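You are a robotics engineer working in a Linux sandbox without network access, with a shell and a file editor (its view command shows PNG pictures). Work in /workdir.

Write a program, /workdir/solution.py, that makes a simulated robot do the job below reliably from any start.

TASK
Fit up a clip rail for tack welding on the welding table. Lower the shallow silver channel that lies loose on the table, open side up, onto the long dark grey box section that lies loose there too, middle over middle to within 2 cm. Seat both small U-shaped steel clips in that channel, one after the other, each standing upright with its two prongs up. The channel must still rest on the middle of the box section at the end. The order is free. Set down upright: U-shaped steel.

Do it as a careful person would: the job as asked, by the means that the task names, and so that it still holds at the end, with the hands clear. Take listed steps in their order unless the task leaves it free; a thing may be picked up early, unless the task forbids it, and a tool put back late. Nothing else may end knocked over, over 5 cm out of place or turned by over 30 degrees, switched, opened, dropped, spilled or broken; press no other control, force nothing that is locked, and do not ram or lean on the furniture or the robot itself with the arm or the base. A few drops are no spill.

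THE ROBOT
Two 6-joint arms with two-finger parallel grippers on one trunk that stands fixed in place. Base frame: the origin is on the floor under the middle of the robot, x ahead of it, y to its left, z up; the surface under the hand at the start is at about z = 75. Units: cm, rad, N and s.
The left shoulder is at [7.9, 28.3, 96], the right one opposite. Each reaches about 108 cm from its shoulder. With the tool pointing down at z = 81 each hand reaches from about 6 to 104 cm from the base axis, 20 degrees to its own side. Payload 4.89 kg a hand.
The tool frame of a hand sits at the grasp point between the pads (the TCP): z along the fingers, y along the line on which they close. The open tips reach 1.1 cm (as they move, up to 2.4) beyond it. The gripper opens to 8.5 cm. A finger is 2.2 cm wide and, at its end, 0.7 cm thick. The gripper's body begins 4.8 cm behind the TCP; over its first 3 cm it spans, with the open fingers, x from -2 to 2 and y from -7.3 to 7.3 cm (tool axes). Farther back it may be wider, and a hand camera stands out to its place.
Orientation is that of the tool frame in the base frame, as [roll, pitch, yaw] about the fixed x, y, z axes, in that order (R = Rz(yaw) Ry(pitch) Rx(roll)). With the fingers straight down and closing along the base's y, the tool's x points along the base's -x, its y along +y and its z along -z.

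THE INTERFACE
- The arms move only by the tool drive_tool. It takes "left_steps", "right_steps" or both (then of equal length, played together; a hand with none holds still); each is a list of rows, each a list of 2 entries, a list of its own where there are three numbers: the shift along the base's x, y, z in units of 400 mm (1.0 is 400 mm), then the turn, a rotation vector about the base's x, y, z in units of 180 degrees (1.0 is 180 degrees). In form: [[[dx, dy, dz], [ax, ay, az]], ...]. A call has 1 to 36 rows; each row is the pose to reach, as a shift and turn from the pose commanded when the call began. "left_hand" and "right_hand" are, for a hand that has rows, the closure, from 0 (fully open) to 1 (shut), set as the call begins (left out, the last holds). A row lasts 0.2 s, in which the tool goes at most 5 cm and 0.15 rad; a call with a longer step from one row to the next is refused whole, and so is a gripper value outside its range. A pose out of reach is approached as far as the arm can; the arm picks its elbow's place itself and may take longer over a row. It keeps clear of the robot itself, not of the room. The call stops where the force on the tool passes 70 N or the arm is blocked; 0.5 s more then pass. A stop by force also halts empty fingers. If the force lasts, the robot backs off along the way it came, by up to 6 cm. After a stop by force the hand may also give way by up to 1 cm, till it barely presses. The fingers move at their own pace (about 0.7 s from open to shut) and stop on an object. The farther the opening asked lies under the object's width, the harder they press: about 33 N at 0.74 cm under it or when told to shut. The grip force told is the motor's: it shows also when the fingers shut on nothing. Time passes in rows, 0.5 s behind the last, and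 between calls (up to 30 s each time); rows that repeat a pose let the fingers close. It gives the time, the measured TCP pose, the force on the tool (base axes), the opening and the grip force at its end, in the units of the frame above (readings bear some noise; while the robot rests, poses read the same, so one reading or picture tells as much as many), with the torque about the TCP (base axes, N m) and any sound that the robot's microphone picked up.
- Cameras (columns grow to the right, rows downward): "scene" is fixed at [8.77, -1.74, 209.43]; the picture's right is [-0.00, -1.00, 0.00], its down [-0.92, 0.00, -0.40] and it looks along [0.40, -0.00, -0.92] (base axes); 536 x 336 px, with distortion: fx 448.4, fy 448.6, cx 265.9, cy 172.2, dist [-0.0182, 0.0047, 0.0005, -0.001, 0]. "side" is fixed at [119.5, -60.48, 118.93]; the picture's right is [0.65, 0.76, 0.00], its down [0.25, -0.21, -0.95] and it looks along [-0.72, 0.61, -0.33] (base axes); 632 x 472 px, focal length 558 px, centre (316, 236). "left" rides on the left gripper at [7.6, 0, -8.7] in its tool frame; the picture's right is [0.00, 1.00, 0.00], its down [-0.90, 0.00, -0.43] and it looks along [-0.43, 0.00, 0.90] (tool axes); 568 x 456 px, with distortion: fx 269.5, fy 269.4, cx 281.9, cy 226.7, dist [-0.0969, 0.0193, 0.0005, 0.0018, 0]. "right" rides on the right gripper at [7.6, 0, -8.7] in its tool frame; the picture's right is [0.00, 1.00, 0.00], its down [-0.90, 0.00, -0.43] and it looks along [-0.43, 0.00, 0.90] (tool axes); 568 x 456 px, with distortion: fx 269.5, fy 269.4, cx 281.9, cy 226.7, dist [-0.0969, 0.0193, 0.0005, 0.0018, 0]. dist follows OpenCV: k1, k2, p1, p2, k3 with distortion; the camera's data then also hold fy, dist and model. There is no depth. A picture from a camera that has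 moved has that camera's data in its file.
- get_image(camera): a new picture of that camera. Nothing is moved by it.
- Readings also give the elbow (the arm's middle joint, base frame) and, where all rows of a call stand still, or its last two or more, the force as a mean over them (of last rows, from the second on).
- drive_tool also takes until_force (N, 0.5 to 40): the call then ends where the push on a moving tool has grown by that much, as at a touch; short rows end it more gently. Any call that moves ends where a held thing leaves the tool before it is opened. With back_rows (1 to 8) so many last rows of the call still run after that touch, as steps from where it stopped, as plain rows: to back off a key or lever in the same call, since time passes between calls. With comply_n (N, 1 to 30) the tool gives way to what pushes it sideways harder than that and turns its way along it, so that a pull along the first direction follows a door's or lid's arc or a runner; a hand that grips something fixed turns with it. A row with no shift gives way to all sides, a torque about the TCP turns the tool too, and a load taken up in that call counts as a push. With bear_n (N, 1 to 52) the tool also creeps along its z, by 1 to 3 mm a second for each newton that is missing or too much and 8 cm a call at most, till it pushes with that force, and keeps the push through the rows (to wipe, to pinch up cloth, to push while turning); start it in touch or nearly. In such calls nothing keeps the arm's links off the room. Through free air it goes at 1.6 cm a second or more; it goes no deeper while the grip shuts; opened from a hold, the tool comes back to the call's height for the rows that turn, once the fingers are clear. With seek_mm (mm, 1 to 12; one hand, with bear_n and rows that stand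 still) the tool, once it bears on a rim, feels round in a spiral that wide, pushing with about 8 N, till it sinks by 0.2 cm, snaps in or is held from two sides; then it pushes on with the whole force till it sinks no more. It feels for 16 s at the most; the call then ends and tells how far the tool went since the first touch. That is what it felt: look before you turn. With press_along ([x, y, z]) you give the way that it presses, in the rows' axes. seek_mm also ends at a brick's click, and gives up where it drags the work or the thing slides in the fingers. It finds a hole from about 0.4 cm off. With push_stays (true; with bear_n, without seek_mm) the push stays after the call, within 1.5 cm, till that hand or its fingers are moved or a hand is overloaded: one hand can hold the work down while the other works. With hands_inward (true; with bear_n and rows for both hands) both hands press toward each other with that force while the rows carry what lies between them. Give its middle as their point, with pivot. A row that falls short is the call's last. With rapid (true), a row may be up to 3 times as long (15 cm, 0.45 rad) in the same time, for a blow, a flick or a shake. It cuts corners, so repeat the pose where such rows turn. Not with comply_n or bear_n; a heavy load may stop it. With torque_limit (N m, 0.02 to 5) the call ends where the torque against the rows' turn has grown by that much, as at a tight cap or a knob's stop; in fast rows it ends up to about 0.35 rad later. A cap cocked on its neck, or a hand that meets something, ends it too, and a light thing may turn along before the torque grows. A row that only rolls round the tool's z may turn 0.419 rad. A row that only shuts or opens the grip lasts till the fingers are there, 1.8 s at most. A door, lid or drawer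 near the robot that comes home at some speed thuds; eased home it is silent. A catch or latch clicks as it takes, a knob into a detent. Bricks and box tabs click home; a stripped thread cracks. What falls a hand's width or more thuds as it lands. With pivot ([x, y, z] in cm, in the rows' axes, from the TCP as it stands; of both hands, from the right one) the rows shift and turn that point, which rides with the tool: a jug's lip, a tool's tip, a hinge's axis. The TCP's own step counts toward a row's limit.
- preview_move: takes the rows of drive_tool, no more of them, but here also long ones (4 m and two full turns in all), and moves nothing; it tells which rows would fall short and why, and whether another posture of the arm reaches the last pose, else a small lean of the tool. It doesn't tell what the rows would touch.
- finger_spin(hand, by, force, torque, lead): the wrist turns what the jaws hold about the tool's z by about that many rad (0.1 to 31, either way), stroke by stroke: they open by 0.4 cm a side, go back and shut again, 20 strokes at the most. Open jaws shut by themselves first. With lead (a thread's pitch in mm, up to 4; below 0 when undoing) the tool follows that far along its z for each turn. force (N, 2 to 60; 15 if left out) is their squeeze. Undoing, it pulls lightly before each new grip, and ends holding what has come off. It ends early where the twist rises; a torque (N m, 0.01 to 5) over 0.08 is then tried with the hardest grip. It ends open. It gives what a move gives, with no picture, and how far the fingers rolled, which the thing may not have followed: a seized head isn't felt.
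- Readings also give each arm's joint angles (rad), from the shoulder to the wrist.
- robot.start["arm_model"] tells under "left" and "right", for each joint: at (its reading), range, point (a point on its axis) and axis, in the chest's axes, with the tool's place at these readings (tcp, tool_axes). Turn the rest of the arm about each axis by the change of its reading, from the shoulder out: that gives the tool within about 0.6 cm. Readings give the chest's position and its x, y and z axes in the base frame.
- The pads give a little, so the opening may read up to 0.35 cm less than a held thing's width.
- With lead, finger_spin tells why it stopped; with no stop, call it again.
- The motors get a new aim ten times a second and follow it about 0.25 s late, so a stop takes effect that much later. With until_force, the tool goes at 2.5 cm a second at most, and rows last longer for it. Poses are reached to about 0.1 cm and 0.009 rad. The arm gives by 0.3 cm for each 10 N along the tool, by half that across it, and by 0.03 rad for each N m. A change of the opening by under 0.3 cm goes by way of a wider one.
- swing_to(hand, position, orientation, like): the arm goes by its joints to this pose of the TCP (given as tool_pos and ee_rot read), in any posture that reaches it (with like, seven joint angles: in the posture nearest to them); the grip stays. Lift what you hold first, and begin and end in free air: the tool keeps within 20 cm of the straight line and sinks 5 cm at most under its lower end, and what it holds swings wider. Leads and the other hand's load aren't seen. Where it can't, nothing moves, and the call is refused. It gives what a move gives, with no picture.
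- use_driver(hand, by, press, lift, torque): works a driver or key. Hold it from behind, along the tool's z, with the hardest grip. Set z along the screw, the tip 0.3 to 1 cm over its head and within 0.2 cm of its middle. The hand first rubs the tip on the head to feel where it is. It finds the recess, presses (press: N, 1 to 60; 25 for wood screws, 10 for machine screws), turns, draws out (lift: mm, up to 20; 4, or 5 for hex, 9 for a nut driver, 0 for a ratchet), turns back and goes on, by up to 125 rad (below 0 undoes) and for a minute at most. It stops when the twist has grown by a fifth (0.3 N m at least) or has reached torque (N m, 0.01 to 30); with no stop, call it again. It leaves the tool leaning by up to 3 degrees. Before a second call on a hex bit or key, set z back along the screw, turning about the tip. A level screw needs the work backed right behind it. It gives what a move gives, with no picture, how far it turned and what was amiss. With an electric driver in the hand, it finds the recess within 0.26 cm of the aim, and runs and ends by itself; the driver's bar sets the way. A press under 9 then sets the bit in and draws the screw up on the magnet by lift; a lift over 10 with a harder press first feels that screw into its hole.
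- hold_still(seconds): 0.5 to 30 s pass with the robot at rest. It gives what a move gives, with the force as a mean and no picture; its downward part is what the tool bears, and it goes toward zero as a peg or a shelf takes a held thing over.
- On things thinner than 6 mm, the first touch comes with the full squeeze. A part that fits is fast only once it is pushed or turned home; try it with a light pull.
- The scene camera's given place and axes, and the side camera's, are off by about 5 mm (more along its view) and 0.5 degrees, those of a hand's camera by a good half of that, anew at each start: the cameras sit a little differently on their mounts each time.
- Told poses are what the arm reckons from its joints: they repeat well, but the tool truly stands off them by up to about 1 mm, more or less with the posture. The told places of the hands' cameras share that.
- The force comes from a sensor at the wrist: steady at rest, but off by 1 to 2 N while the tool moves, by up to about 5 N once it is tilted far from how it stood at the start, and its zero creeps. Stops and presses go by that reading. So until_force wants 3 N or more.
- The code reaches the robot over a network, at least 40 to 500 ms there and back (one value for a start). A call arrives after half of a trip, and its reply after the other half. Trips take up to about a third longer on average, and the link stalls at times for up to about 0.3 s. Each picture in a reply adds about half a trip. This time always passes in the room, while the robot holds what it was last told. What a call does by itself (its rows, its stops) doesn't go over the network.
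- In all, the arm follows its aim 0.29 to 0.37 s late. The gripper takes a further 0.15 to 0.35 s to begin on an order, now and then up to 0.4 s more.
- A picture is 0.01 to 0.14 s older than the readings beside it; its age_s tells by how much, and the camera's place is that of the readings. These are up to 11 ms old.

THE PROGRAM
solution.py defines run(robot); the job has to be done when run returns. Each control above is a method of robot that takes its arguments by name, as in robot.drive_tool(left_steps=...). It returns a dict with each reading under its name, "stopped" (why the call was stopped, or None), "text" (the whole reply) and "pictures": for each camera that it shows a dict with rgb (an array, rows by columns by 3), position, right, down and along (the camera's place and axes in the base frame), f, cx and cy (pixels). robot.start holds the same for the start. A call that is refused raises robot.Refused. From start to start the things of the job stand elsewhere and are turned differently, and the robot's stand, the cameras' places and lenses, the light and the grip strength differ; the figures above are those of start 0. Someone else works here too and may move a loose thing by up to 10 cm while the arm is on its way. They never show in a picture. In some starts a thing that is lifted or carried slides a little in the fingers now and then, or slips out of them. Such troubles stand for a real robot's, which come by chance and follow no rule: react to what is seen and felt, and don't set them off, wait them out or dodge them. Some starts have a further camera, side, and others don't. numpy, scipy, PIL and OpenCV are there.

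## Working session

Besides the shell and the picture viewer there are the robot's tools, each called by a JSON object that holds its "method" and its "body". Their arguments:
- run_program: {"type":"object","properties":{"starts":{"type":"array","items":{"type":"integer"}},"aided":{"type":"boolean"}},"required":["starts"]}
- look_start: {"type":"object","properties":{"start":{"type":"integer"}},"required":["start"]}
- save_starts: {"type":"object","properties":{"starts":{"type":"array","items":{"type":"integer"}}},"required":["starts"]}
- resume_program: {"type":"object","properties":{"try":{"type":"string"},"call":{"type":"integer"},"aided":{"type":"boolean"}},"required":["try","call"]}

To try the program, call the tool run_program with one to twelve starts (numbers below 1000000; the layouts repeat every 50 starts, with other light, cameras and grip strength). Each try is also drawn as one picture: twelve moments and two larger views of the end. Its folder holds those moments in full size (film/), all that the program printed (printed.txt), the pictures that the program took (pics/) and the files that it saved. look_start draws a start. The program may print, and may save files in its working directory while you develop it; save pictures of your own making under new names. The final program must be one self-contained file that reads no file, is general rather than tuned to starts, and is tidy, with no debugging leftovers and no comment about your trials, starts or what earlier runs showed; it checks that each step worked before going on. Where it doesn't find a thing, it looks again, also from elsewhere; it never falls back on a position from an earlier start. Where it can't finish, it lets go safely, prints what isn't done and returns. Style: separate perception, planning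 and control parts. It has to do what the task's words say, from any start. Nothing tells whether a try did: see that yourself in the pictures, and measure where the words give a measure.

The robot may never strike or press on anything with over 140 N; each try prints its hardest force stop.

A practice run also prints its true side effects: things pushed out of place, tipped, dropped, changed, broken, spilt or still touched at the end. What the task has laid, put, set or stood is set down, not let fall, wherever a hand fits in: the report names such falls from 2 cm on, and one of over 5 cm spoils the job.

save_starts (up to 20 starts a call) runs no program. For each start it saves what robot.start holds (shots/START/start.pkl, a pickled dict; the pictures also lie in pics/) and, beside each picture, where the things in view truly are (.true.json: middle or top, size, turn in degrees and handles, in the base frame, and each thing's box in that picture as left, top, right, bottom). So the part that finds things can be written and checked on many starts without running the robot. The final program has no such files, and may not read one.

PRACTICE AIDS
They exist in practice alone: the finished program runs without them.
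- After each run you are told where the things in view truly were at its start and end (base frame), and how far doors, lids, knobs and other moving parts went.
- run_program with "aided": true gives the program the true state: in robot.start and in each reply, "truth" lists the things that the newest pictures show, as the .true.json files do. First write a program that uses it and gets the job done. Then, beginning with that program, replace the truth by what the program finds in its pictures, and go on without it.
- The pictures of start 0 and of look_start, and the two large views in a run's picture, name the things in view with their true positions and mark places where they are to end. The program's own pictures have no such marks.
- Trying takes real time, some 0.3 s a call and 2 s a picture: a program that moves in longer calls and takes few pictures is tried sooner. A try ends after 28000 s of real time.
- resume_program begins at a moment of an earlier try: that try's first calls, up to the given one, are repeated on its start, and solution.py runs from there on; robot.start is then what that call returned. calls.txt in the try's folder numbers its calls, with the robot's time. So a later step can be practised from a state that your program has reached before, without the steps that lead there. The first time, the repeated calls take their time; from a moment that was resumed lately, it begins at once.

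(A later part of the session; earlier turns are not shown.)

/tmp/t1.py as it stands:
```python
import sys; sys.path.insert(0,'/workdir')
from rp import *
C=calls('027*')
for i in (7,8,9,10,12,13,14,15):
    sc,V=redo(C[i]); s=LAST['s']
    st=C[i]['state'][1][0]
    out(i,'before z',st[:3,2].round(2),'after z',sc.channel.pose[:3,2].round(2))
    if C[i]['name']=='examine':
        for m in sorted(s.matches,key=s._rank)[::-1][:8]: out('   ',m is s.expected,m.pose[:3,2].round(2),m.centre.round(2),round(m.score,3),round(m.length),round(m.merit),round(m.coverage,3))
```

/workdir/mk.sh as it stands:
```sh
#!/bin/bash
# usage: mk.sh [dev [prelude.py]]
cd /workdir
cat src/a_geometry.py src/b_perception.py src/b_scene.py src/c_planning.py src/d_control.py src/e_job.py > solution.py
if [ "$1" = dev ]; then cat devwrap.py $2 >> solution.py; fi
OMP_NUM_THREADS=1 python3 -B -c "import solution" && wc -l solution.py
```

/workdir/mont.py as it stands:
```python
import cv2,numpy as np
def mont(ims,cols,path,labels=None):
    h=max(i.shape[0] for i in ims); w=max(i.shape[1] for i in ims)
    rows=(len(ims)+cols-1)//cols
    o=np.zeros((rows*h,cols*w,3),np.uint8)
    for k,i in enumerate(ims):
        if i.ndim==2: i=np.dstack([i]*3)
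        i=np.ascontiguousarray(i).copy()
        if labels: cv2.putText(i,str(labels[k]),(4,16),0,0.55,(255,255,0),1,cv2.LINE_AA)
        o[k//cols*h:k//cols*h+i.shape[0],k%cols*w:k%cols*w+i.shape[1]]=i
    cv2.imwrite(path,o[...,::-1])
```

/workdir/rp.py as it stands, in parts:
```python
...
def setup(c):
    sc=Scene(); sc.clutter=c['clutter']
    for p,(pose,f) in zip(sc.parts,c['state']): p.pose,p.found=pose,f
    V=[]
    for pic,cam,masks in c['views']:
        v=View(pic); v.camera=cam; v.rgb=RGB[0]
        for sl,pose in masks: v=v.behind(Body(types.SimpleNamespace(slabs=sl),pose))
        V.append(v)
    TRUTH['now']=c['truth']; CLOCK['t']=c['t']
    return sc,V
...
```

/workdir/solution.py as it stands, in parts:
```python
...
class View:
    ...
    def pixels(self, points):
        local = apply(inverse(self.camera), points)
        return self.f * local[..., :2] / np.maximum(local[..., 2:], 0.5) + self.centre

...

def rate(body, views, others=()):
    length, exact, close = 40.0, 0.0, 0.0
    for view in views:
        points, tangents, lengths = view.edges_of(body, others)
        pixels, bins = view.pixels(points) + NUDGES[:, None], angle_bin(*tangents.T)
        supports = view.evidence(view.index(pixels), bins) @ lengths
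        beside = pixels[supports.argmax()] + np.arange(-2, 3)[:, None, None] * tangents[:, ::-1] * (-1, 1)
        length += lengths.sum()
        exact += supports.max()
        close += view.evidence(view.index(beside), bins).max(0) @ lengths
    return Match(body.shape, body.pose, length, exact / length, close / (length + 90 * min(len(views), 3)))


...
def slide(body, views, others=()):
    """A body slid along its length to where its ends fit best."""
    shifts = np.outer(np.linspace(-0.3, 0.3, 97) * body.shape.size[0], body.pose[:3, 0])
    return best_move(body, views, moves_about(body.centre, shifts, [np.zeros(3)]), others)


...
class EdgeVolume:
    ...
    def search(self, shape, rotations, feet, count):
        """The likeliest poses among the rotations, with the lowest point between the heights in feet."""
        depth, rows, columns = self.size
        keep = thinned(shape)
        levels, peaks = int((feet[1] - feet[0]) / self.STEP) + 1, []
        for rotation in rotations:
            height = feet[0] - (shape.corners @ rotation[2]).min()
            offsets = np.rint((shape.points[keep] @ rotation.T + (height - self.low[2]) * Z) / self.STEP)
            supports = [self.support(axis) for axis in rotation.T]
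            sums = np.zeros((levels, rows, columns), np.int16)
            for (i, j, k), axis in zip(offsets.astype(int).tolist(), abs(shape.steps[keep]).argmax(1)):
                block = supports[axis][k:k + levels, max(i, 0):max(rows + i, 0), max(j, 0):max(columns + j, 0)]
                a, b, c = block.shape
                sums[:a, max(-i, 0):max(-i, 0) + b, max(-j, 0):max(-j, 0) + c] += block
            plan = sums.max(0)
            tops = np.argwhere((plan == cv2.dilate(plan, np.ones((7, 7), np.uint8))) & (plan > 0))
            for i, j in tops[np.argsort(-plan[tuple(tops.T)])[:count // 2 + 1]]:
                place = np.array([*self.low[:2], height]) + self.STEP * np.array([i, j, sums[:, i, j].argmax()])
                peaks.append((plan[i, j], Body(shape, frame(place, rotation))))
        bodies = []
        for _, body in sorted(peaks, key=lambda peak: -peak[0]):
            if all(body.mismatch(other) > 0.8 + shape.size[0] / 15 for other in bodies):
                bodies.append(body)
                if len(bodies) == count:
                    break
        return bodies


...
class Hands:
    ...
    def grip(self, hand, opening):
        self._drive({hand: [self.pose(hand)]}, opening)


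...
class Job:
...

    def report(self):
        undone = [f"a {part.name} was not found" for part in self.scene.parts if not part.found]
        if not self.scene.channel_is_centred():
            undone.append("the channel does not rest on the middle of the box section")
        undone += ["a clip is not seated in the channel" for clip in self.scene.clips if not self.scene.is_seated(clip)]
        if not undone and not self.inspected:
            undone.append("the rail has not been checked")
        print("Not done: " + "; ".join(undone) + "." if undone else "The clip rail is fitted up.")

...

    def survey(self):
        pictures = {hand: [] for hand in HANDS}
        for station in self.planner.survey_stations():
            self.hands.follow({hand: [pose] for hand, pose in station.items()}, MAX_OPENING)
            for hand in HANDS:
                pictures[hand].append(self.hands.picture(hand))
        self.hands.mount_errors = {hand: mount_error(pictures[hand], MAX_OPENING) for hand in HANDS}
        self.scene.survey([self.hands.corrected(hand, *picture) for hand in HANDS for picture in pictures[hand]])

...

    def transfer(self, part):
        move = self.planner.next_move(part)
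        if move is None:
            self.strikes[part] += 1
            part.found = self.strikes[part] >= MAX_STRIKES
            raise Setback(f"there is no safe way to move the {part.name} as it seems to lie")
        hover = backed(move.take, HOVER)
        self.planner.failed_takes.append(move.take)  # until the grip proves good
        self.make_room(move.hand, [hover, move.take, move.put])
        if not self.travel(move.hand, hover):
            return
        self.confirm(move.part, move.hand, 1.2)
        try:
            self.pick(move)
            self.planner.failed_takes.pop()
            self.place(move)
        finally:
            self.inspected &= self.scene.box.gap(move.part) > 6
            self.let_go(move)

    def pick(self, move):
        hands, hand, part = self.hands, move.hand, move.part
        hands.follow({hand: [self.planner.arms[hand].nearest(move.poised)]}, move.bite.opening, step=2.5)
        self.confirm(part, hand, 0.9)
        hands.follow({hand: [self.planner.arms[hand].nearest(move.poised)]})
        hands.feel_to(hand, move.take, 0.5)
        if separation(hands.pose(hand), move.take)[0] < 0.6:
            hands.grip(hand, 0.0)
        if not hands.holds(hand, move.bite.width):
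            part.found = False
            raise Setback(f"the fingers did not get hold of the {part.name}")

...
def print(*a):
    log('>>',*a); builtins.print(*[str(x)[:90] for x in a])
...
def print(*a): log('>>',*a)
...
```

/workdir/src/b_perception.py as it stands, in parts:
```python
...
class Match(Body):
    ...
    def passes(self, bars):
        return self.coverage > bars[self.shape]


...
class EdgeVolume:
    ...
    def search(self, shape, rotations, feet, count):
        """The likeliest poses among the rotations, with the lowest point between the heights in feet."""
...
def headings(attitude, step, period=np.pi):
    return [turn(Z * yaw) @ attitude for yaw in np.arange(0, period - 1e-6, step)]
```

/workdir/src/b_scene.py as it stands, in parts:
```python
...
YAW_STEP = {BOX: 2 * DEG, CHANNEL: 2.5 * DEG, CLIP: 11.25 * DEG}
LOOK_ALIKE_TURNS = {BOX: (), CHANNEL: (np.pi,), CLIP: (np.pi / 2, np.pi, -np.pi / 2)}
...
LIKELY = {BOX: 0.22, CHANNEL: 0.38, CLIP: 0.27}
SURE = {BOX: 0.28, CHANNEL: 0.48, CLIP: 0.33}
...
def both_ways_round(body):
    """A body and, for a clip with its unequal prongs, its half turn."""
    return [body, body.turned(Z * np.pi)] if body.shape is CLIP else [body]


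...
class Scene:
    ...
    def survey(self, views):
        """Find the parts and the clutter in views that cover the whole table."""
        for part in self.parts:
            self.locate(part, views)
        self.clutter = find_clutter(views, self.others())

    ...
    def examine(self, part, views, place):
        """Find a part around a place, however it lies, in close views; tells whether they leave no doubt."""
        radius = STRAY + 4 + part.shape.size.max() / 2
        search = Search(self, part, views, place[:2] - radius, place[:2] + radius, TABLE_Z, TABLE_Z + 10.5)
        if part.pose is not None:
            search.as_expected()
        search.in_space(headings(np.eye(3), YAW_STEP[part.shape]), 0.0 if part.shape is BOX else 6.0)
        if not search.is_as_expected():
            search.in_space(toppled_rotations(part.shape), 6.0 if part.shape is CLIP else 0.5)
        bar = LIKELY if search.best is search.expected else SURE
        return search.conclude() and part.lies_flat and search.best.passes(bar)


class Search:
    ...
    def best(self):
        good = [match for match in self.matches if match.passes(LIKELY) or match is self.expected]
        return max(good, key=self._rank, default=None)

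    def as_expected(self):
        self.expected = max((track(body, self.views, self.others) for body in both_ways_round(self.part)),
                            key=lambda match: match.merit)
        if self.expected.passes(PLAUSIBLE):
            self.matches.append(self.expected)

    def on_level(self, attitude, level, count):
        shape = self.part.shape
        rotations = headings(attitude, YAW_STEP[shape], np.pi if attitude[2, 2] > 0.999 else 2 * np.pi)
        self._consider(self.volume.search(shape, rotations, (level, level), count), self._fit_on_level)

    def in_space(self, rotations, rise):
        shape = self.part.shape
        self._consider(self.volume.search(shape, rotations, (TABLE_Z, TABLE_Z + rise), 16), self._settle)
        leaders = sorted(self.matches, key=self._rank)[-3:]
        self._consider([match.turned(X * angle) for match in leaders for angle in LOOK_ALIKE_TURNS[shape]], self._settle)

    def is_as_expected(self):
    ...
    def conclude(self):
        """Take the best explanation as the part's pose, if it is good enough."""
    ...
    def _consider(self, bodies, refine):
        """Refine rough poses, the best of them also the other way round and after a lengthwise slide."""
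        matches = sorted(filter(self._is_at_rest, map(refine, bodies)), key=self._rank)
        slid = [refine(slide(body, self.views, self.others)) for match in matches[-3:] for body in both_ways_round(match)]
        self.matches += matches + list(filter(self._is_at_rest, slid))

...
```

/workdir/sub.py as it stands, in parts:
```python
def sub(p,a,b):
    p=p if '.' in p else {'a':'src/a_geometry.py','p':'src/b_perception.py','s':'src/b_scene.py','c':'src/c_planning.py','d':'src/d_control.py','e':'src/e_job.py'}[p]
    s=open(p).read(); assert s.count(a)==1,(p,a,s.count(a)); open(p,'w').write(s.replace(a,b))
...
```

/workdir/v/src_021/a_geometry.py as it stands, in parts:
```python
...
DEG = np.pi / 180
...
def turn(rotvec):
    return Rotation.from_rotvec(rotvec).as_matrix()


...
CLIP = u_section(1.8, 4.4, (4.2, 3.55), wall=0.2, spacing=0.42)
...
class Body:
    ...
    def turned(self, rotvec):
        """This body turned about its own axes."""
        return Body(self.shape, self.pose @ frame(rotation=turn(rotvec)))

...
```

View /workdir/v/rp.png

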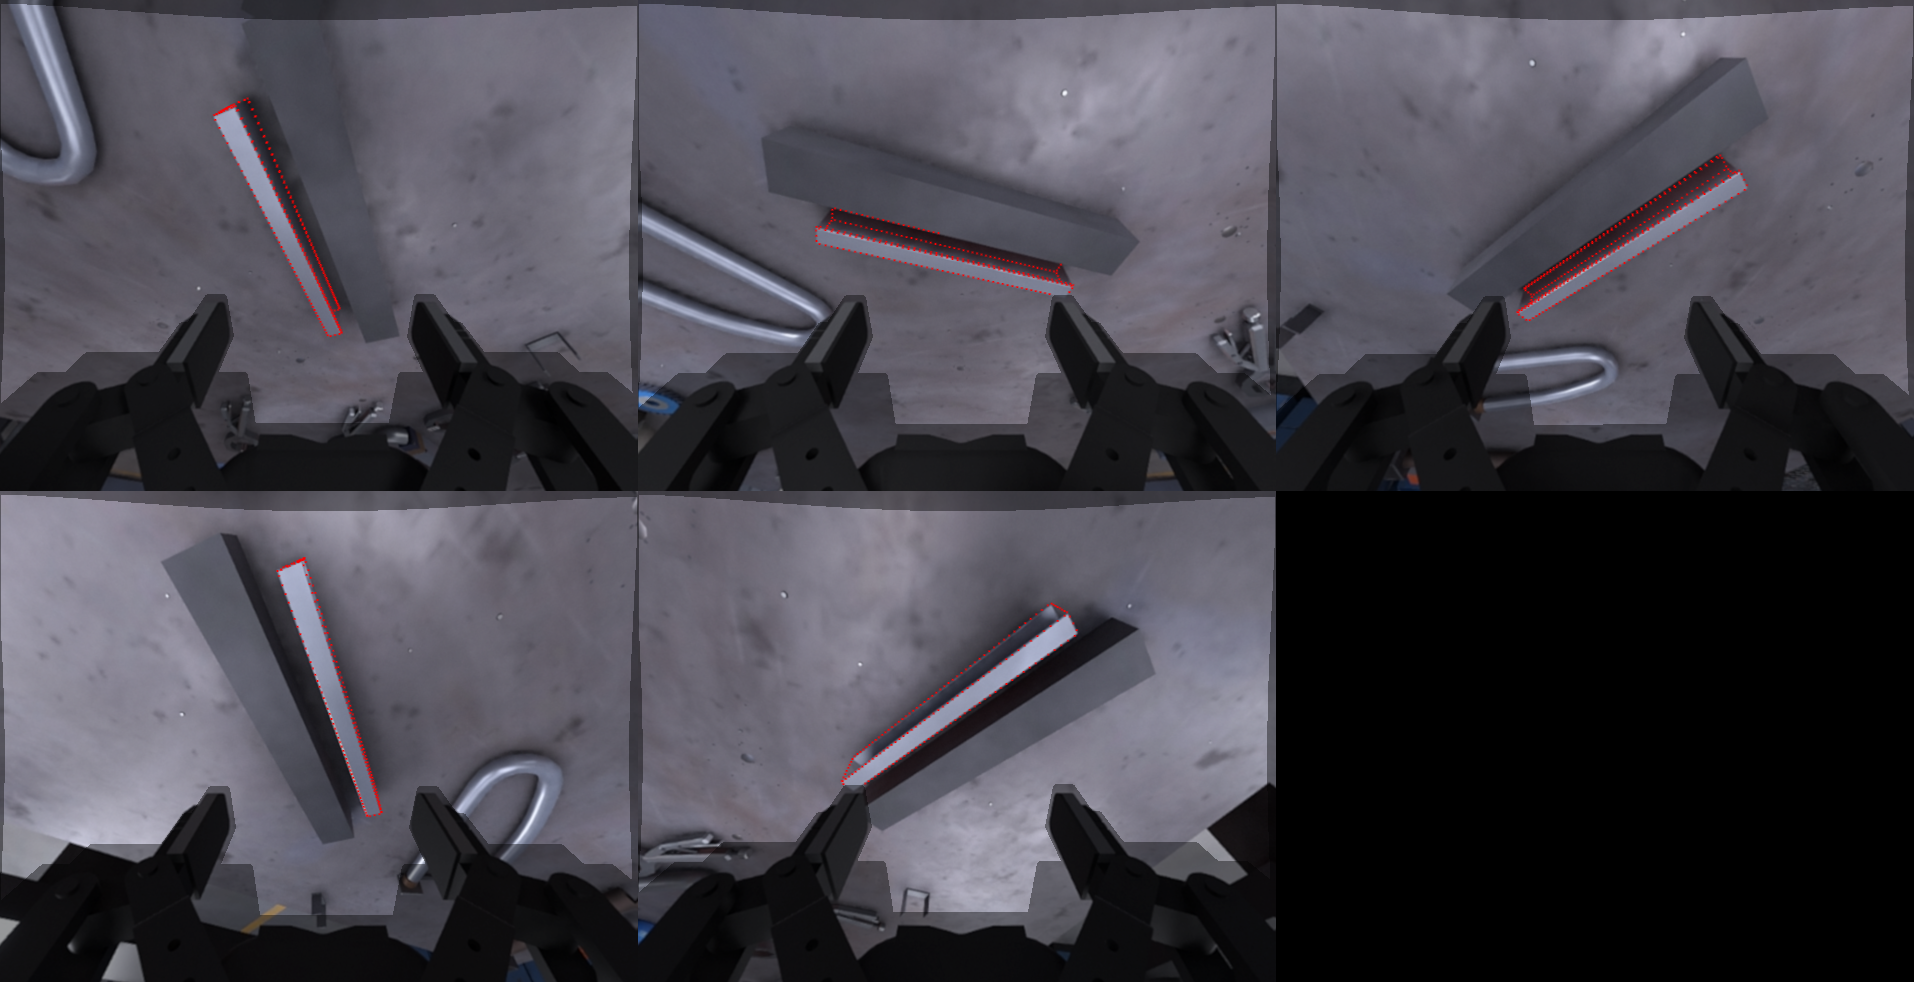

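```bash
cd /workdir && export OMP_NUM_THREADS=1 && cp -r src v/src_027 && cat reg.py && cat sub.py && grep -n "as_expected\|headings" devwrap.py t_*.py | head
```

```text
"""replay all recorded perception calls; usage: reg.py out.txt pattern... (env ONLY=regex on 'name part')"""
import sys,re,multiprocessing as mp
from rp import *
def job(d):
    L=[]
    for i,c in enumerate(calls(d)):
        tag=c['name']+' '+(['box','chan','clip','clip'][c['part']] if c['part'] is not None else '')
        if not re.search(os.environ.get('ONLY',''),tag): continue
        t=time.process_time(); redo(c)
        L+=[f'{d}:{i} {l[11:]} [{time.process_time()-t:.0f}s]' for l in LOG]
    return L
if __name__=='__main__':
    ds=[os.path.basename(d) for p in sys.argv[2:] for d in sorted(glob.glob(f'/workdir/runs/{p}*')) if os.path.exists(d+'/calls.pkl')]
    with mp.Pool(2,maxtasksperchild=1) as P: R=sum(P.map(job,ds,1),[])
    open(sys.argv[1],'w').write('\n'.join(R)+'\n')
    out(len(R),'calls'); out(*[l[:170] for l in R if re.search('BAD|NONE',l)],sep='\n') if 0 else [out(l[:170]) for l in R if re.search('BAD|NONE',l)]
def sub(p,a,b):
    p=p if '.' in p else {'a':'src/a_geometry.py','p':'src/b_perception.py','s':'src/b_scene.py','c':'src/c_planning.py','d':'src/d_control.py','e':'src/e_job.py'}[p]
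    s=open(p).read(); assert s.count(a)==1,(p,a,s.count(a)); open(p,'w').write(s.replace(a,b))
def cut(p,a,b,new):
    p={'a':'src/a_geometry.py','p':'src/b_perception.py','s':'src/b_scene.py','c':'src/c_planning.py','d':'src/d_control.py','e':'src/e_job.py'}.get(p,p)
    s=open(p).read(); assert s.count(a)==1,(a,s.count(a)); i=s.index(a); j=s.index(b,i+1) if b else len(s); open(p,'w').write(s[:i]+new+s[j:])
t_cov.py:3:Search.is_as_expected=lambda s: s.best is not None and 'BAD' not in terr(s.best)
t_survey.py:8:        c=vol.search(s,headings(np.eye(3),step*DEG),(75,75),n)
```

```bash
cd /workdir && export OMP_NUM_THREADS=1 && python3 - <<'E'
from sub import *
sub('p','''    return [turn(Z * yaw) @ attitude for yaw in np.arange(0, period - 1e-6, step)]''',
'''    """An attitude turned about the vertical in steps, by up to half a period either way."""
    return [turn(Z * yaw) @ attitude for yaw in np.arange(-period / 2, period / 2 - 1e-6, step)]''')
sub('s','''        rotations = headings(attitude, YAW_STEP[shape], np.pi if attitude[2, 2] > 0.999 else 2 * np.pi)
''','''        rotations = headings(attitude, YAW_STEP[shape])
''')
sub('s','''        if part.pose is not None:
            search.as_expected()
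        search.in_space''','''        if part.pose is not None and not part.has_fallen:
            search.as_expected()
        search.in_space''')
sub('rp.py','''p.pose,p.found=pose,f
''','''p.pose,p.found=pose,f; p.has_fallen=pose is not None and p.tilt>0.3
''')
E
python3 /tmp/t1.py | cut -c1-120 | grep -v "^   " ; ls runs/*/calls.pkl | cut -d/ -f2 | cut -c1-3 | uniq -c; time ONLY='examine (chan|clip)' python3 reg.py /tmp/r1.txt 019 020 023
```

```text
7 before z [0. 0. 1.] after z [-0.82  0.57 -0.  ]
8 before z [-0.82  0.57 -0.  ] after z [ 0.82 -0.57 -0.  ]
9 before z [-0.82  0.57 -0.  ] after z [-0.82  0.57 -0.  ]
10 before z [-0.82  0.57 -0.  ] after z [-0.82  0.57 -0.  ]
12 before z [ 0.82 -0.57 -0.  ] after z [-0.82  0.57 -0.  ]
13 before z [ 0.82 -0.57 -0.  ] after z [ 0.82 -0.58 -0.  ]
14 before z [-0.82  0.58 -0.  ] after z [-0.82  0.57 -0.  ]
15 before z [-0.82  0.57 -0.  ] after z [-0.82  0.57 -0.  ]
      2 008
      8 009
      6 010
      6 012
      8 014
      6 015
      1 017
      1 018
      4 019
      3 020
     11 021
     10 022
      6 023
      1 026
      1 027
112 calls
real	7m21.088s
user	13m58.119s
sys	0m4.877s
```

```bash
cd /workdir && export OMP_NUM_THREADS=1 && python3 - <<'E'
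from sub import *
sub('s','''        bar = LIKELY if search.best is search.expected else SURE
        return search.conclude() and part.lies_flat and search.best.passes(bar)
''','''        if not (search.conclude() and search.best.passes(LIKELY if search.best is search.expected else SURE)):
            return False
        return part.lies_flat if part.shape is CLIP else part.tilt < DEG
''')
E
./mk.sh dev chdrops.py
```

```text
1673 solution.py
```

{"method": "run_program", "body": {"starts": [85], "aided": true}}

```text
start 85: the program ran to its end; ended at 128 s after 48 calls; force stops 0; side effects: cell offcut tipped; picture: runs/028_start85/film.png
truly, at the start (base frame, cm): 240 mm steel channel middle [87.5, 7.6, 75.8], turned -90.0 degrees; 300 mm box section offcut middle [72.6, -14.2, 77.0], turned 55.0 degrees; u-shaped spacer middle [71.7, 21.0, 77.1], turned -100.0 degrees; u-shaped spacer middle [43.3, -38.5, 77.1], turned 138.0 degrees; tube handle middle [73.3, -43.6, 76.4], turned -148.0 degrees
truly, at the end (base frame, cm): 240 mm steel channel middle [78.2, -18.2, 75.8], turned -122.0 degrees; 300 mm box section offcut middle [72.6, -14.2, 77.0], turned 55.0 degrees; u-shaped spacer middle [71.7, 21.0, 77.1], turned -100.0 degrees; u-shaped spacer middle [43.3, -38.5, 77.1], turned 138.0 degrees; tube handle middle [73.3, -43.6, 76.4], turned -148.0 degrees; locking pliers middle [87.0, 30.7, 75.8], turned 167.0 degrees; locking pliers lever middle [89.0, 30.9, 75.8], turned to 0.0 degrees (shut 0.0, open 30.0)
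truly, parts that move: locking pliers lever turns from 0 (shut) to 30 (open) degrees: 0 at the start, 0 to 0 on the way, 0 at the end; locking pliers lever turns from 0 (shut) to 30 (open) degrees: 0 at the start, 0 to 0 on the way, 0 at the end; locking pliers lever turns from 0 (shut) to 30 (open) degrees: 0 at the start, 0 to 0 on the way, 0 at the end; locking pliers lever turns from 0 (shut) to 30 (open) degrees: 0 at the start, 0 to 0 on the way, 0 at the end
```

```bash
cd /workdir && cut -c1-230 runs/028_start85/log.txt | tail -22
```

```text
   7.5 mount 0.50 [-0.01 -0.17 -0.38]
   7.5   0 survey box  6 v best 0.40/859 c0.41  riv 0.29/466 err [0.13 0.04 0.  ] yaw 0 tilt 0/0
   7.5   0 survey chan 6 v best 0.44/1083 c0.54  riv 0.35/690 err [-0.15 -0.06  0.  ] yaw 0 tilt 0/0
   7.5   0 survey clip 6 v best 0.40/249 c0.40  riv 0.39/169 err [-0.16  0.05  0.  ] yaw 1 tilt 0/0
   7.5   0 survey clip 6 v best 0.39/169 c0.36  riv 0.19/30 err [-0.05 -0.09  0.  ] yaw 1 tilt 0/0
   7.5 MOVE channel left final w 4.0 cost 0.0 from [87.4  7.7 75.8] to [ 72.6 -14.1  79.8] up [0. 0. 1.] ang [  0.  -0. -90.] [   0.   -0. -125.] 0.1s
  22.8   1 confirm chan 1 v best 0.51/653 c0.64 exp riv 0.42/483 err [-0.27 -0.01  0.  ] yaw -0 tilt 0/0
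  25.2   2 confirm chan 1 v best 0.39/617 c0.55 exp riv 0.36/494 err [-0.24 -0.03  0.  ] yaw -0 tilt 0/0
  31.3   picked 4.0 41.2
  44.0 DROP d -2.9 yaw 0.05 [([78.2, -18.2, 75.8], -122.0, 180)]
  47.5 >> Looking again: the channel slipped out of the fingers.
  61.7   3 examine box  3 v best 0.47/1016 c0.47 exp riv 0.36/621 err [0.   0.04 0.  ] yaw 0 tilt 0/0
  61.7   4 examine chan 3 v best 0.59/1073 c0.56  riv 0.47/766 err [ 0.   -0.01 -0.  ] yaw 0 tilt 180/180
  84.2   5 examine chan 5 v best 0.58/1747 c0.59  riv 0.32/1368 err [ 0.01 -0.03 -0.  ] yaw 0 tilt 180/180
  84.2 >> Looking again: there is no safe way to move the channel as it seems to lie.
 105.1   6 examine box  3 v best 0.51/1287 c0.53 exp riv 0.42/946 err [-0.02  0.05  0.  ] yaw -0 tilt 0/0
 105.1   7 examine chan 3 v best 0.55/1064 c0.58  riv 0.29/684 err [-0.    0.03  0.  ] yaw 0 tilt 180/180
 127.8   8 examine chan 5 v best 0.53/1680 c0.59  riv 0.29/1119 err [ 0.01 -0.02 -0.  ] yaw 1 tilt 180/180
 127.8 >> Looking again: there is no safe way to move the channel as it seems to lie.
 127.8 >> Not done: the channel does not rest on the middle of the box section; a clip is not seated in the channel; a clip is not seated in the channel.
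 127.8 RESULT FAIL [-0.1 -6.9 -1.2] [-29.8 -26.3   1.3] 0 [ 35.7 -18.8   1.3] 0
 127.8 cpu 44 rss 308
```

View /workdir/runs/028_start85/film.png

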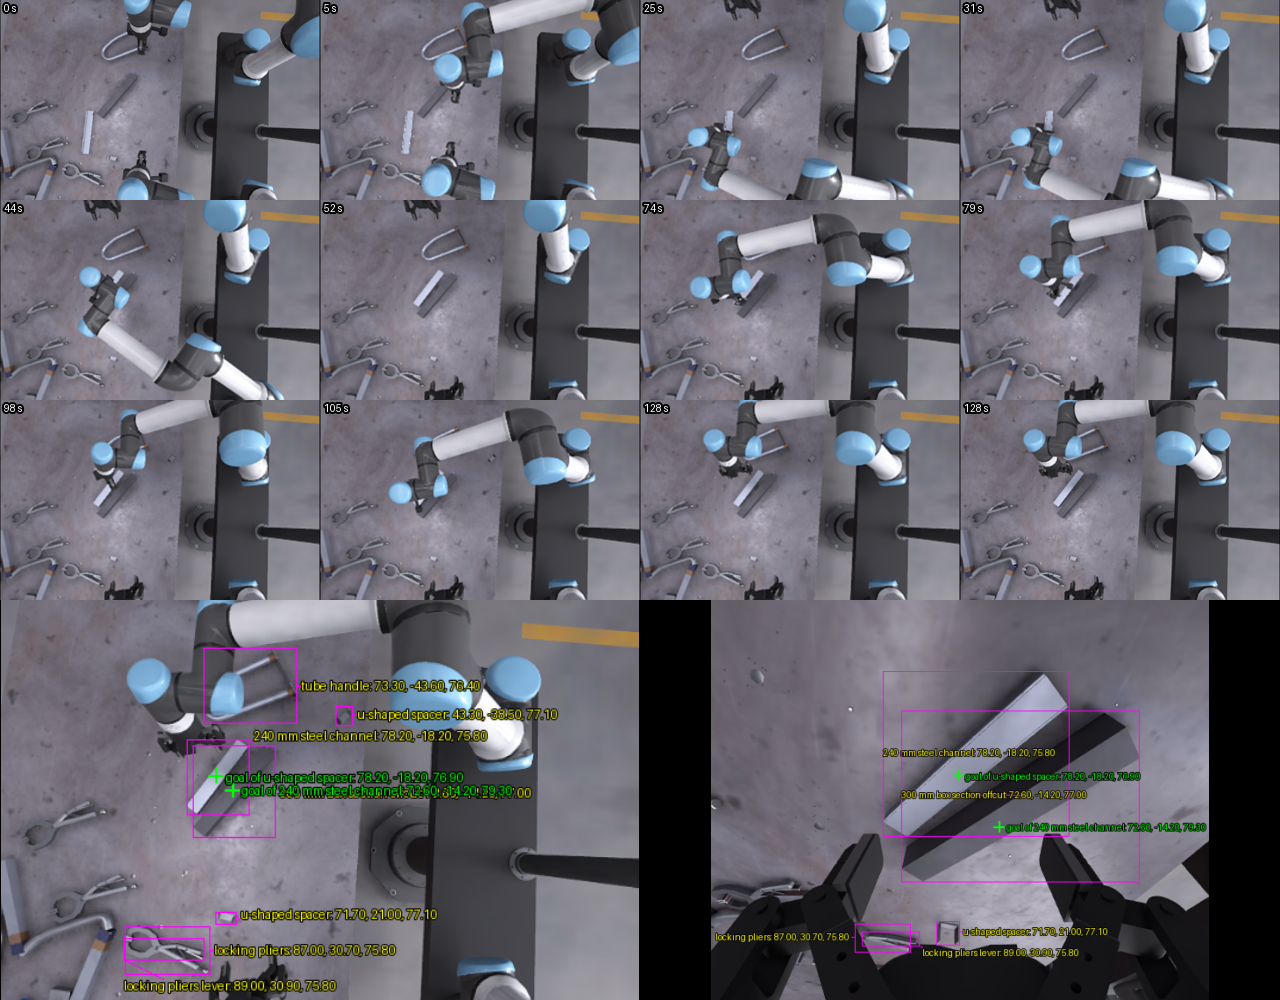

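```bash
cd /workdir && cut -c1-150 runs/027_start85/calls.txt | sed -n 34,46p; ./mk.sh dev
```

```text
34 71.5 s drive_tool
35 73.1 s drive_tool
36 75.0 s drive_tool
37 76.6 s drive_tool
38 79.0 s drive_tool
39 81.9 s drive_tool
40 82.1 s get_image
41 85.4 s drive_tool
42 85.6 s get_image
43 88.8 s drive_tool
44 89.1 s get_image
45 106.4 s drive_tool
46 106.7 s get_image
1648 solution.py
```

{"method": "resume_program", "body": {"try": "027_start85", "call": 39, "aided": true}}

```text
start 85: the program ran to its end; ended at 377 s after 122 calls; force stops 0; side effects: none; picture: runs/029_start85/film.png
truly, at the start (base frame, cm): 240 mm steel channel middle [87.5, 7.6, 75.8], turned -90.0 degrees; 300 mm box section offcut middle [72.6, -14.2, 77.0], turned 55.0 degrees; u-shaped spacer middle [71.7, 21.0, 77.1], turned -100.0 degrees; u-shaped spacer middle [43.3, -38.5, 77.1], turned 138.0 degrees; tube handle middle [73.3, -43.6, 76.4], turned -148.0 degrees
truly, at the end (base frame, cm): 240 mm steel channel middle [72.5, -14.3, 79.8], turned -125.0 degrees; 300 mm box section offcut middle [72.6, -14.2, 77.0], turned 55.0 degrees; u-shaped spacer middle [75.2, -10.6, 81.4], turned -35.0 degrees; u-shaped spacer middle [69.9, -17.9, 81.4], turned 146.0 degrees; tube handle middle [73.3, -43.6, 76.4], turned -148.0 degrees; locking pliers middle [87.0, 30.7, 75.8], turned 167.0 degrees; locking pliers lever middle [89.0, 30.9, 75.8], turned to 0.0 degrees (shut 0.0, open 30.0)
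truly, parts that move: locking pliers lever turns from 0 (shut) to 30 (open) degrees: 0 at the start, 0 to 0 on the way, 0 at the end; locking pliers lever turns from 0 (shut) to 30 (open) degrees: 0 at the start, 0 to 0 on the way, 0 at the end; locking pliers lever turns from 0 (shut) to 30 (open) degrees: 0 at the start, 0 to 0 on the way, 0 at the end; locking pliers lever turns from 0 (shut) to 30 (open) degrees: 0 at the start, 0 to 0 on the way, 0 at the end; locking pliers lever turns from 0 (shut) to 30 (open) degrees: 0 at the start, 0 to 0 on the way, 0 at the end
Looking again: there is no safe way to move the channel as it seems to lie.
The clip rail is fitted up.
```

```bash
cd /workdir && cut -c1-200 runs/029_start85/log.txt | head -50
```

```text
  91.0 mount 0.45 [ 0.22 -0.39 -0.16]
  91.0 mount 0.50 [-0.   -0.21 -0.37]
  91.0   0 survey box  6 v best 0.42/903 c0.42  riv 0.30/517 err [0.12 0.03 0.  ] yaw 0 tilt 0/0
  91.0   0 survey chan 6 v NONE  riv 0.16/22 
  91.0   0 survey clip 6 v best 0.43/276 c0.41  riv 0.39/172 err [-0.16  0.06  0.  ] yaw 1 tilt 0/0
  91.0   0 survey clip 6 v best 0.39/172 c0.35  riv 0.19/33 err [-0.06 -0.06  0.  ] yaw 1 tilt 0/0
 112.4   1 examine chan 3 v best 0.40/388 c0.48  riv 0.39/385 err [0.39 1.42 1.25] yaw 9 tilt 17/90 BAD
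 134.5   2 examine chan 5 v best 0.47/606 c0.50 (exp 0.37/352 c0.46) riv 0.47/549 err [-0.41 -1.43 -1.1 ] yaw 22 tilt 150/90 BAD
 134.5 >> Looking again: there is no safe way to move the channel as it seems to lie.
 156.7   3 examine box  3 v best 0.53/1240 c0.54 exp riv 0.43/891 err [-0.03  0.03  0.  ] yaw 0 tilt 0/0
 156.7   4 examine chan 3 v best 0.59/644 c0.53 (exp 0.02/-356 c0.10) riv 0.30/628 err [ 0.1  -0.66 -0.78] yaw -0 tilt 163/90 BAD
 180.4   5 examine chan 5 v best 0.52/2086 c0.63 (exp 0.36/655 c0.46) riv 0.36/655 err [ 0.08 -0.   -0.1 ] yaw 0 tilt 90/90
 180.4 MOVE channel right spot w 1.6 cost 3.8 from [ 76.9 -16.8  77. ] to [66. -8. 77.] up [-0.  1.  1.] ang [ 0. -0. 55.] [-26. -37.  55.] 0.2s
 196.9   6 confirm chan 1 v best 0.80/611 c0.76 exp riv 0.69/492 err [ 0.13  0.   -0.02] yaw 0 tilt 90/90
 199.4   7 confirm chan 1 v best 0.77/752 c0.77 exp riv 0.75/690 err [ 0.13  0.   -0.03] yaw 0 tilt 90/90
 204.8   picked 1.6 42.1
 216.8   set_down True dz -0.08 err [-0.08  0.09  0.17] yaw 0 tilt 45/37 BAD
 228.0   8 examine box  3 v best 0.52/1120 c0.52 exp riv 0.43/793 err [ 0.04 -0.02  0.  ] yaw 0 tilt 0/0
 228.0   9 examine chan 3 v best 0.43/1386 c0.54 (exp 0.20/229 c0.31) riv 0.38/1135 err [0.03 0.08 0.  ] yaw 1 tilt 0/0
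 228.0 MOVE channel right final w 4.0 cost 0.0 from [65.3 -7.4 75.8] to [ 72.6 -14.2  79.8] up [0. 0. 1.] ang [ 0. -0. 56.] [ 0. -0. 55.] 0.1s
 243.6   10 confirm chan 1 v best 0.47/584 c0.66 exp riv 0.33/331 err [0.05 0.03 0.  ] yaw 0 tilt 0/0
 246.2   11 confirm chan 1 v best 0.42/655 c0.54 exp riv 0.36/512 err [ 0.15  0.01 -0.  ] yaw 0 tilt 0/0
 252.0   picked 4.0 41.6
 259.5   12 confirm box  2 v best 0.40/106 c0.29 exp riv 0.23/41 err [0.27 0.08 0.  ] yaw -0 tilt 0/0
 266.5   set_down True dz 0.07 err [ 0.18 -0.04 -0.  ] yaw 0 tilt 0/0
 279.6   13 examine box  3 v best 0.43/719 c0.45 exp riv 0.33/396 err [0.   0.02 0.  ] yaw -0 tilt 0/0
 279.6   14 examine chan 3 v best 0.45/1571 c0.56 exp riv 0.38/1203 err [0.01 0.06 0.  ] yaw 0 tilt 0/0
 279.6 MOVE clip right final w 4.4 cost 0.0 from [ 43.4 -38.5  77.1] to [ 69.9 -17.9  81.4] up [0. 0. 1.] ang [  0.  -0. -41.] [  0.  -0. -35.] 0.1s
 286.5   15 confirm clip 1 v best 0.42/105 c0.47 exp riv 0.19/13 err [ 0.01 -0.    0.  ] yaw 0 tilt 0/0
 289.0   16 confirm clip 1 v best 0.35/118 c0.43 (exp 0.30/87 c0.43) riv 0.25/52 err [ 0.   -0.07  0.  ] yaw -0 tilt 0/0
 295.8   picked 4.4 42.1
 303.8   17 confirm chan 2 v best 0.43/764 c0.56 exp riv 0.34/514 err [ 0.04  0.06 -0.  ] yaw -0 tilt 0/0
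 312.6   set_down True dz 0.03 err [-0.    0.02 -0.  ] yaw -1 tilt 0/0
 326.2   18 examine box  3 v best 0.36/376 c0.36 exp riv 0.17/33 err [-0.    0.03  0.  ] yaw 0 tilt 0/0
 326.2   19 examine chan 3 v best 0.45/1512 c0.55 exp riv 0.38/1145 err [0.02 0.04 0.  ] yaw 0 tilt 0/0
 326.2   20 examine clip 3 v best 0.33/229 c0.40 exp riv 0.22/65 err [ 0.01 -0.1  -0.  ] yaw -1 tilt 0/0
 326.2 MOVE clip left final w 4.4 cost 0.0 from [71.8 21.1 77.1] to [ 75.1 -10.6  81.4] up [-0. -0.  1.] ang [  0.  -0. -99.] [  0.  -0. -35.] 0.1s
 337.4   21 confirm clip 1 v best 0.37/88 c0.42 exp riv 0.20/11 err [-0.2  -0.09  0.  ] yaw -0 tilt 0/0
 339.8   22 confirm clip 1 v best 0.33/107 c0.45 exp riv 0.12/-19 err [-0.17 -0.04  0.  ] yaw 0 tilt 0/0
 346.6   picked 4.4 40.8
 352.5   23 confirm chan 2 v best 0.34/485 c0.55 exp riv 0.28/325 err [ 0.17  0.11 -0.  ] yaw -0 tilt 0/0
 361.4   set_down True dz 0.07 err [-0.18  0.09 -0.  ] yaw -0 tilt 0/0
 377.0   24 examine box  3 v best 0.34/334 c0.35 exp riv 0.21/68 err [-0.    0.06  0.  ] yaw 0 tilt 0/0
 377.0   25 examine chan 3 v best 0.42/1353 c0.53 exp riv 0.35/1012 err [0.01 0.05 0.  ] yaw 0 tilt 0/0
 377.0   26 examine clip 3 v best 0.36/258 c0.43 exp riv 0.22/89 err [-0.05  0.02 -0.  ] yaw -0 tilt 0/0
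 377.0   27 examine clip 3 v best 0.34/237 c0.40 exp riv 0.21/62 err [ 0.02 -0.1  -0.  ] yaw -1 tilt 0/0
 377.0 >> The clip rail is fitted up.
 377.0 RESULT OK [-0.1  0.   2.8] [-4.6  0.1  1.6] 0 [ 4.4 -0.1  1.6] 0
 377.0 cpu 76 rss 308
```

```bash
cd /workdir && ./mk.sh && awk 'length>120{print FILENAME": "FNR": "length}' src/*.py; python3 -m pyflakes solution.py 2>&1 | head; python3 - <<'E'
import ast,re,collections
s=open('solution.py').read(); t=ast.parse(s)
names=set()
for n in ast.walk(t):
    if isinstance(n,(ast.FunctionDef,ast.ClassDef)): names.add(n.name)
    if isinstance(n,ast.Name) and isinstance(n.ctx,ast.Store): names.add(n.id)
    if isinstance(n,ast.Attribute) and isinstance(n.ctx,ast.Store): names.add(n.attr)
c=collections.Counter(re.findall(r'\w+',s))
print('once:',[n for n in names if c[n]<2])
for f in ast.walk(t):
    if isinstance(f,ast.FunctionDef):
        st={n.id for n in ast.walk(f) if isinstance(n,ast.Name) and isinstance(n.ctx,ast.Store)}|{a.arg for a in f.args.args}
        ld={n.id for n in ast.walk(f) if isinstance(n,ast.Name) and isinstance(n.ctx,ast.Load)}
        u=st-ld-{'_','self'}
        if u: print(f.name,u)
print([f.name for f in ast.walk(t) if isinstance(f,(ast.FunctionDef,ast.ClassDef)) and not ast.get_docstring(f) and f.end_lineno-f.lineno>4])
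E
grep -n "#" solution.py | grep -v -- "-----"; grep -n -i "truth\|open(\|pickle" solution.py
```

```text
1546 solution.py
src/b_scene.py: 184: 121
src/b_scene.py: 207: 122
python3.13: No module named pyflakes
once: []
search {'depth'}
best_move {'row'}
['rate', '__init__', '_slab_edges', '__init__', '__init__', 'channel_is_centred', 'is_seated', '__init__', '__init__', 'run', 'report', 'survey', 'transfer', 'pick']
17:# Geometry
221:# Perception
585:# The coverage that a match needs to stand where it was expected, to stand elsewhere, and to leave no doubt.
809:# Planning
916:# The axes that may point upward at a stopover; a channel that is left leaning tips onto its back.
982:            # A wall that is pinched askew rolls the part on its edge into line with the fingers.
1212:# Control
1316:# The job
1439:        self.planner.failed_takes.append(move.take)  # until the grip proves good
1511:            support.pose = before.pose  # under the channel it shows only from afar
```

```bash
cd /workdir && python3 - <<'E'
from sub import *
sub('s','''        self._consider([match.turned(X * angle) for match in leaders for angle in LOOK_ALIKE_TURNS[shape]], self._settle)
''','''        look_alikes = [match.turned(X * angle) for match in leaders for angle in LOOK_ALIKE_TURNS[shape]]
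        self._consider(look_alikes, self._settle)
''')
sub('s','''        slid = [refine(slide(body, self.views, self.others)) for match in matches[-3:] for body in both_ways_round(match)]
''','''        leaders = [body for match in matches[-3:] for body in both_ways_round(match)]
        slid = [refine(slide(body, self.views, self.others)) for body in leaders]
''')
sub('p','''        depth, rows, columns = self.size
''','''        _, rows, columns = self.size
''')
sub('p','''def rate(body, views, others=()):
''','''def rate(body, views, others=()):
    """How well a body's edges agree with the pictures, each of which may be off by a few pixels."""
''')
sub('e','''    def survey(self):
''','''    def survey(self):
        """Picture the whole table with both hands, calibrate their cameras and find the parts."""
''')
sub('e','''    def transfer(self, part):
''','''    def transfer(self, part):
        """Plan and carry out one move of a part."""
''')
sub('e','''    def pick(self, move):
''','''    def pick(self, move):
        """Take a last look from just above a part, feel the way down and check the grip."""
''')
sub('e','''    def report(self):
''','''    def report(self):
        """Print what is left undone, if anything."""
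''')
E
sed -n 1,4p src/b_scene.py | cat -A | head -4; tail -4 src/a_geometry.py | cat -A | cut -c1-40; ./mk.sh; python3 - <<'E'
import re
s=open('/workdir/solution.py').read()
print('3+ blank:',[s[:m.start()].count('\n') for m in re.finditer(r'\n{4,}',s)])
print('top-level without 2 blanks:',[s[m.end()-5:m.end()+20] for m in re.finditer(r'[^\n]\n\n(def |class |@)',s)])
print('trailing ws',len(re.findall(r' +\n',s)))
E
sed -n 572,582p solution.py; sed -n 216,224p solution.py
```

```text
$
TABLE_LOW, TABLE_HIGH = np.array([28.0, -60.0]), np.array([122.0, 60.0])$
CELL = 0.5$
CLUTTER_HEIGHT = 4.0$
        rotation = turn(swing(self.pose[
        return Body(self.shape, frame((*
$
$
1553 solution.py
3+ blank: [574]
top-level without 2 blanks: []
trailing ws 0

def headings(attitude, step, period=np.pi):
    """An attitude turned about the vertical in steps, by up to half a period either way."""
    return [turn(Z * yaw) @ attitude for yaw in np.arange(-period / 2, period / 2 - 1e-6, step)]



TABLE_LOW, TABLE_HIGH = np.array([28.0, -60.0]), np.array([122.0, 60.0])
CELL = 0.5
CLUTTER_HEIGHT = 4.0
STRAY = 12.0
        rotation = turn(swing(self.pose[:3, :3] @ up, Z)) @ self.pose[:3, :3]
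        return Body(self.shape, frame((*self.centre[:2], level + abs(up) @ self.shape.size / 2), rotation))


# ---------------------------------------------------------------------------------------------
# Perception
# ---------------------------------------------------------------------------------------------

ANGLE_BINS = 16
```

```bash
cd /workdir && python3 - <<'E'
from sub import *
sub('p','# Perception\n','# Perception: edges and poses\n')
s=open('src/b_scene.py').read()
bar='# '+'-'*93+'\n'
open('src/b_scene.py','w').write(bar+'# Perception: the scene\n'+bar+s)
E
./mk.sh; sed -n 574,583p solution.py; cp solution.py v/solution_030.py
```

```text
1556 solution.py
    """An attitude turned about the vertical in steps, by up to half a period either way."""
    return [turn(Z * yaw) @ attitude for yaw in np.arange(-period / 2, period / 2 - 1e-6, step)]


# ---------------------------------------------------------------------------------------------
# Perception: the scene
# ---------------------------------------------------------------------------------------------

TABLE_LOW, TABLE_HIGH = np.array([28.0, -60.0]), np.array([122.0, 60.0])
CELL = 0.5
```

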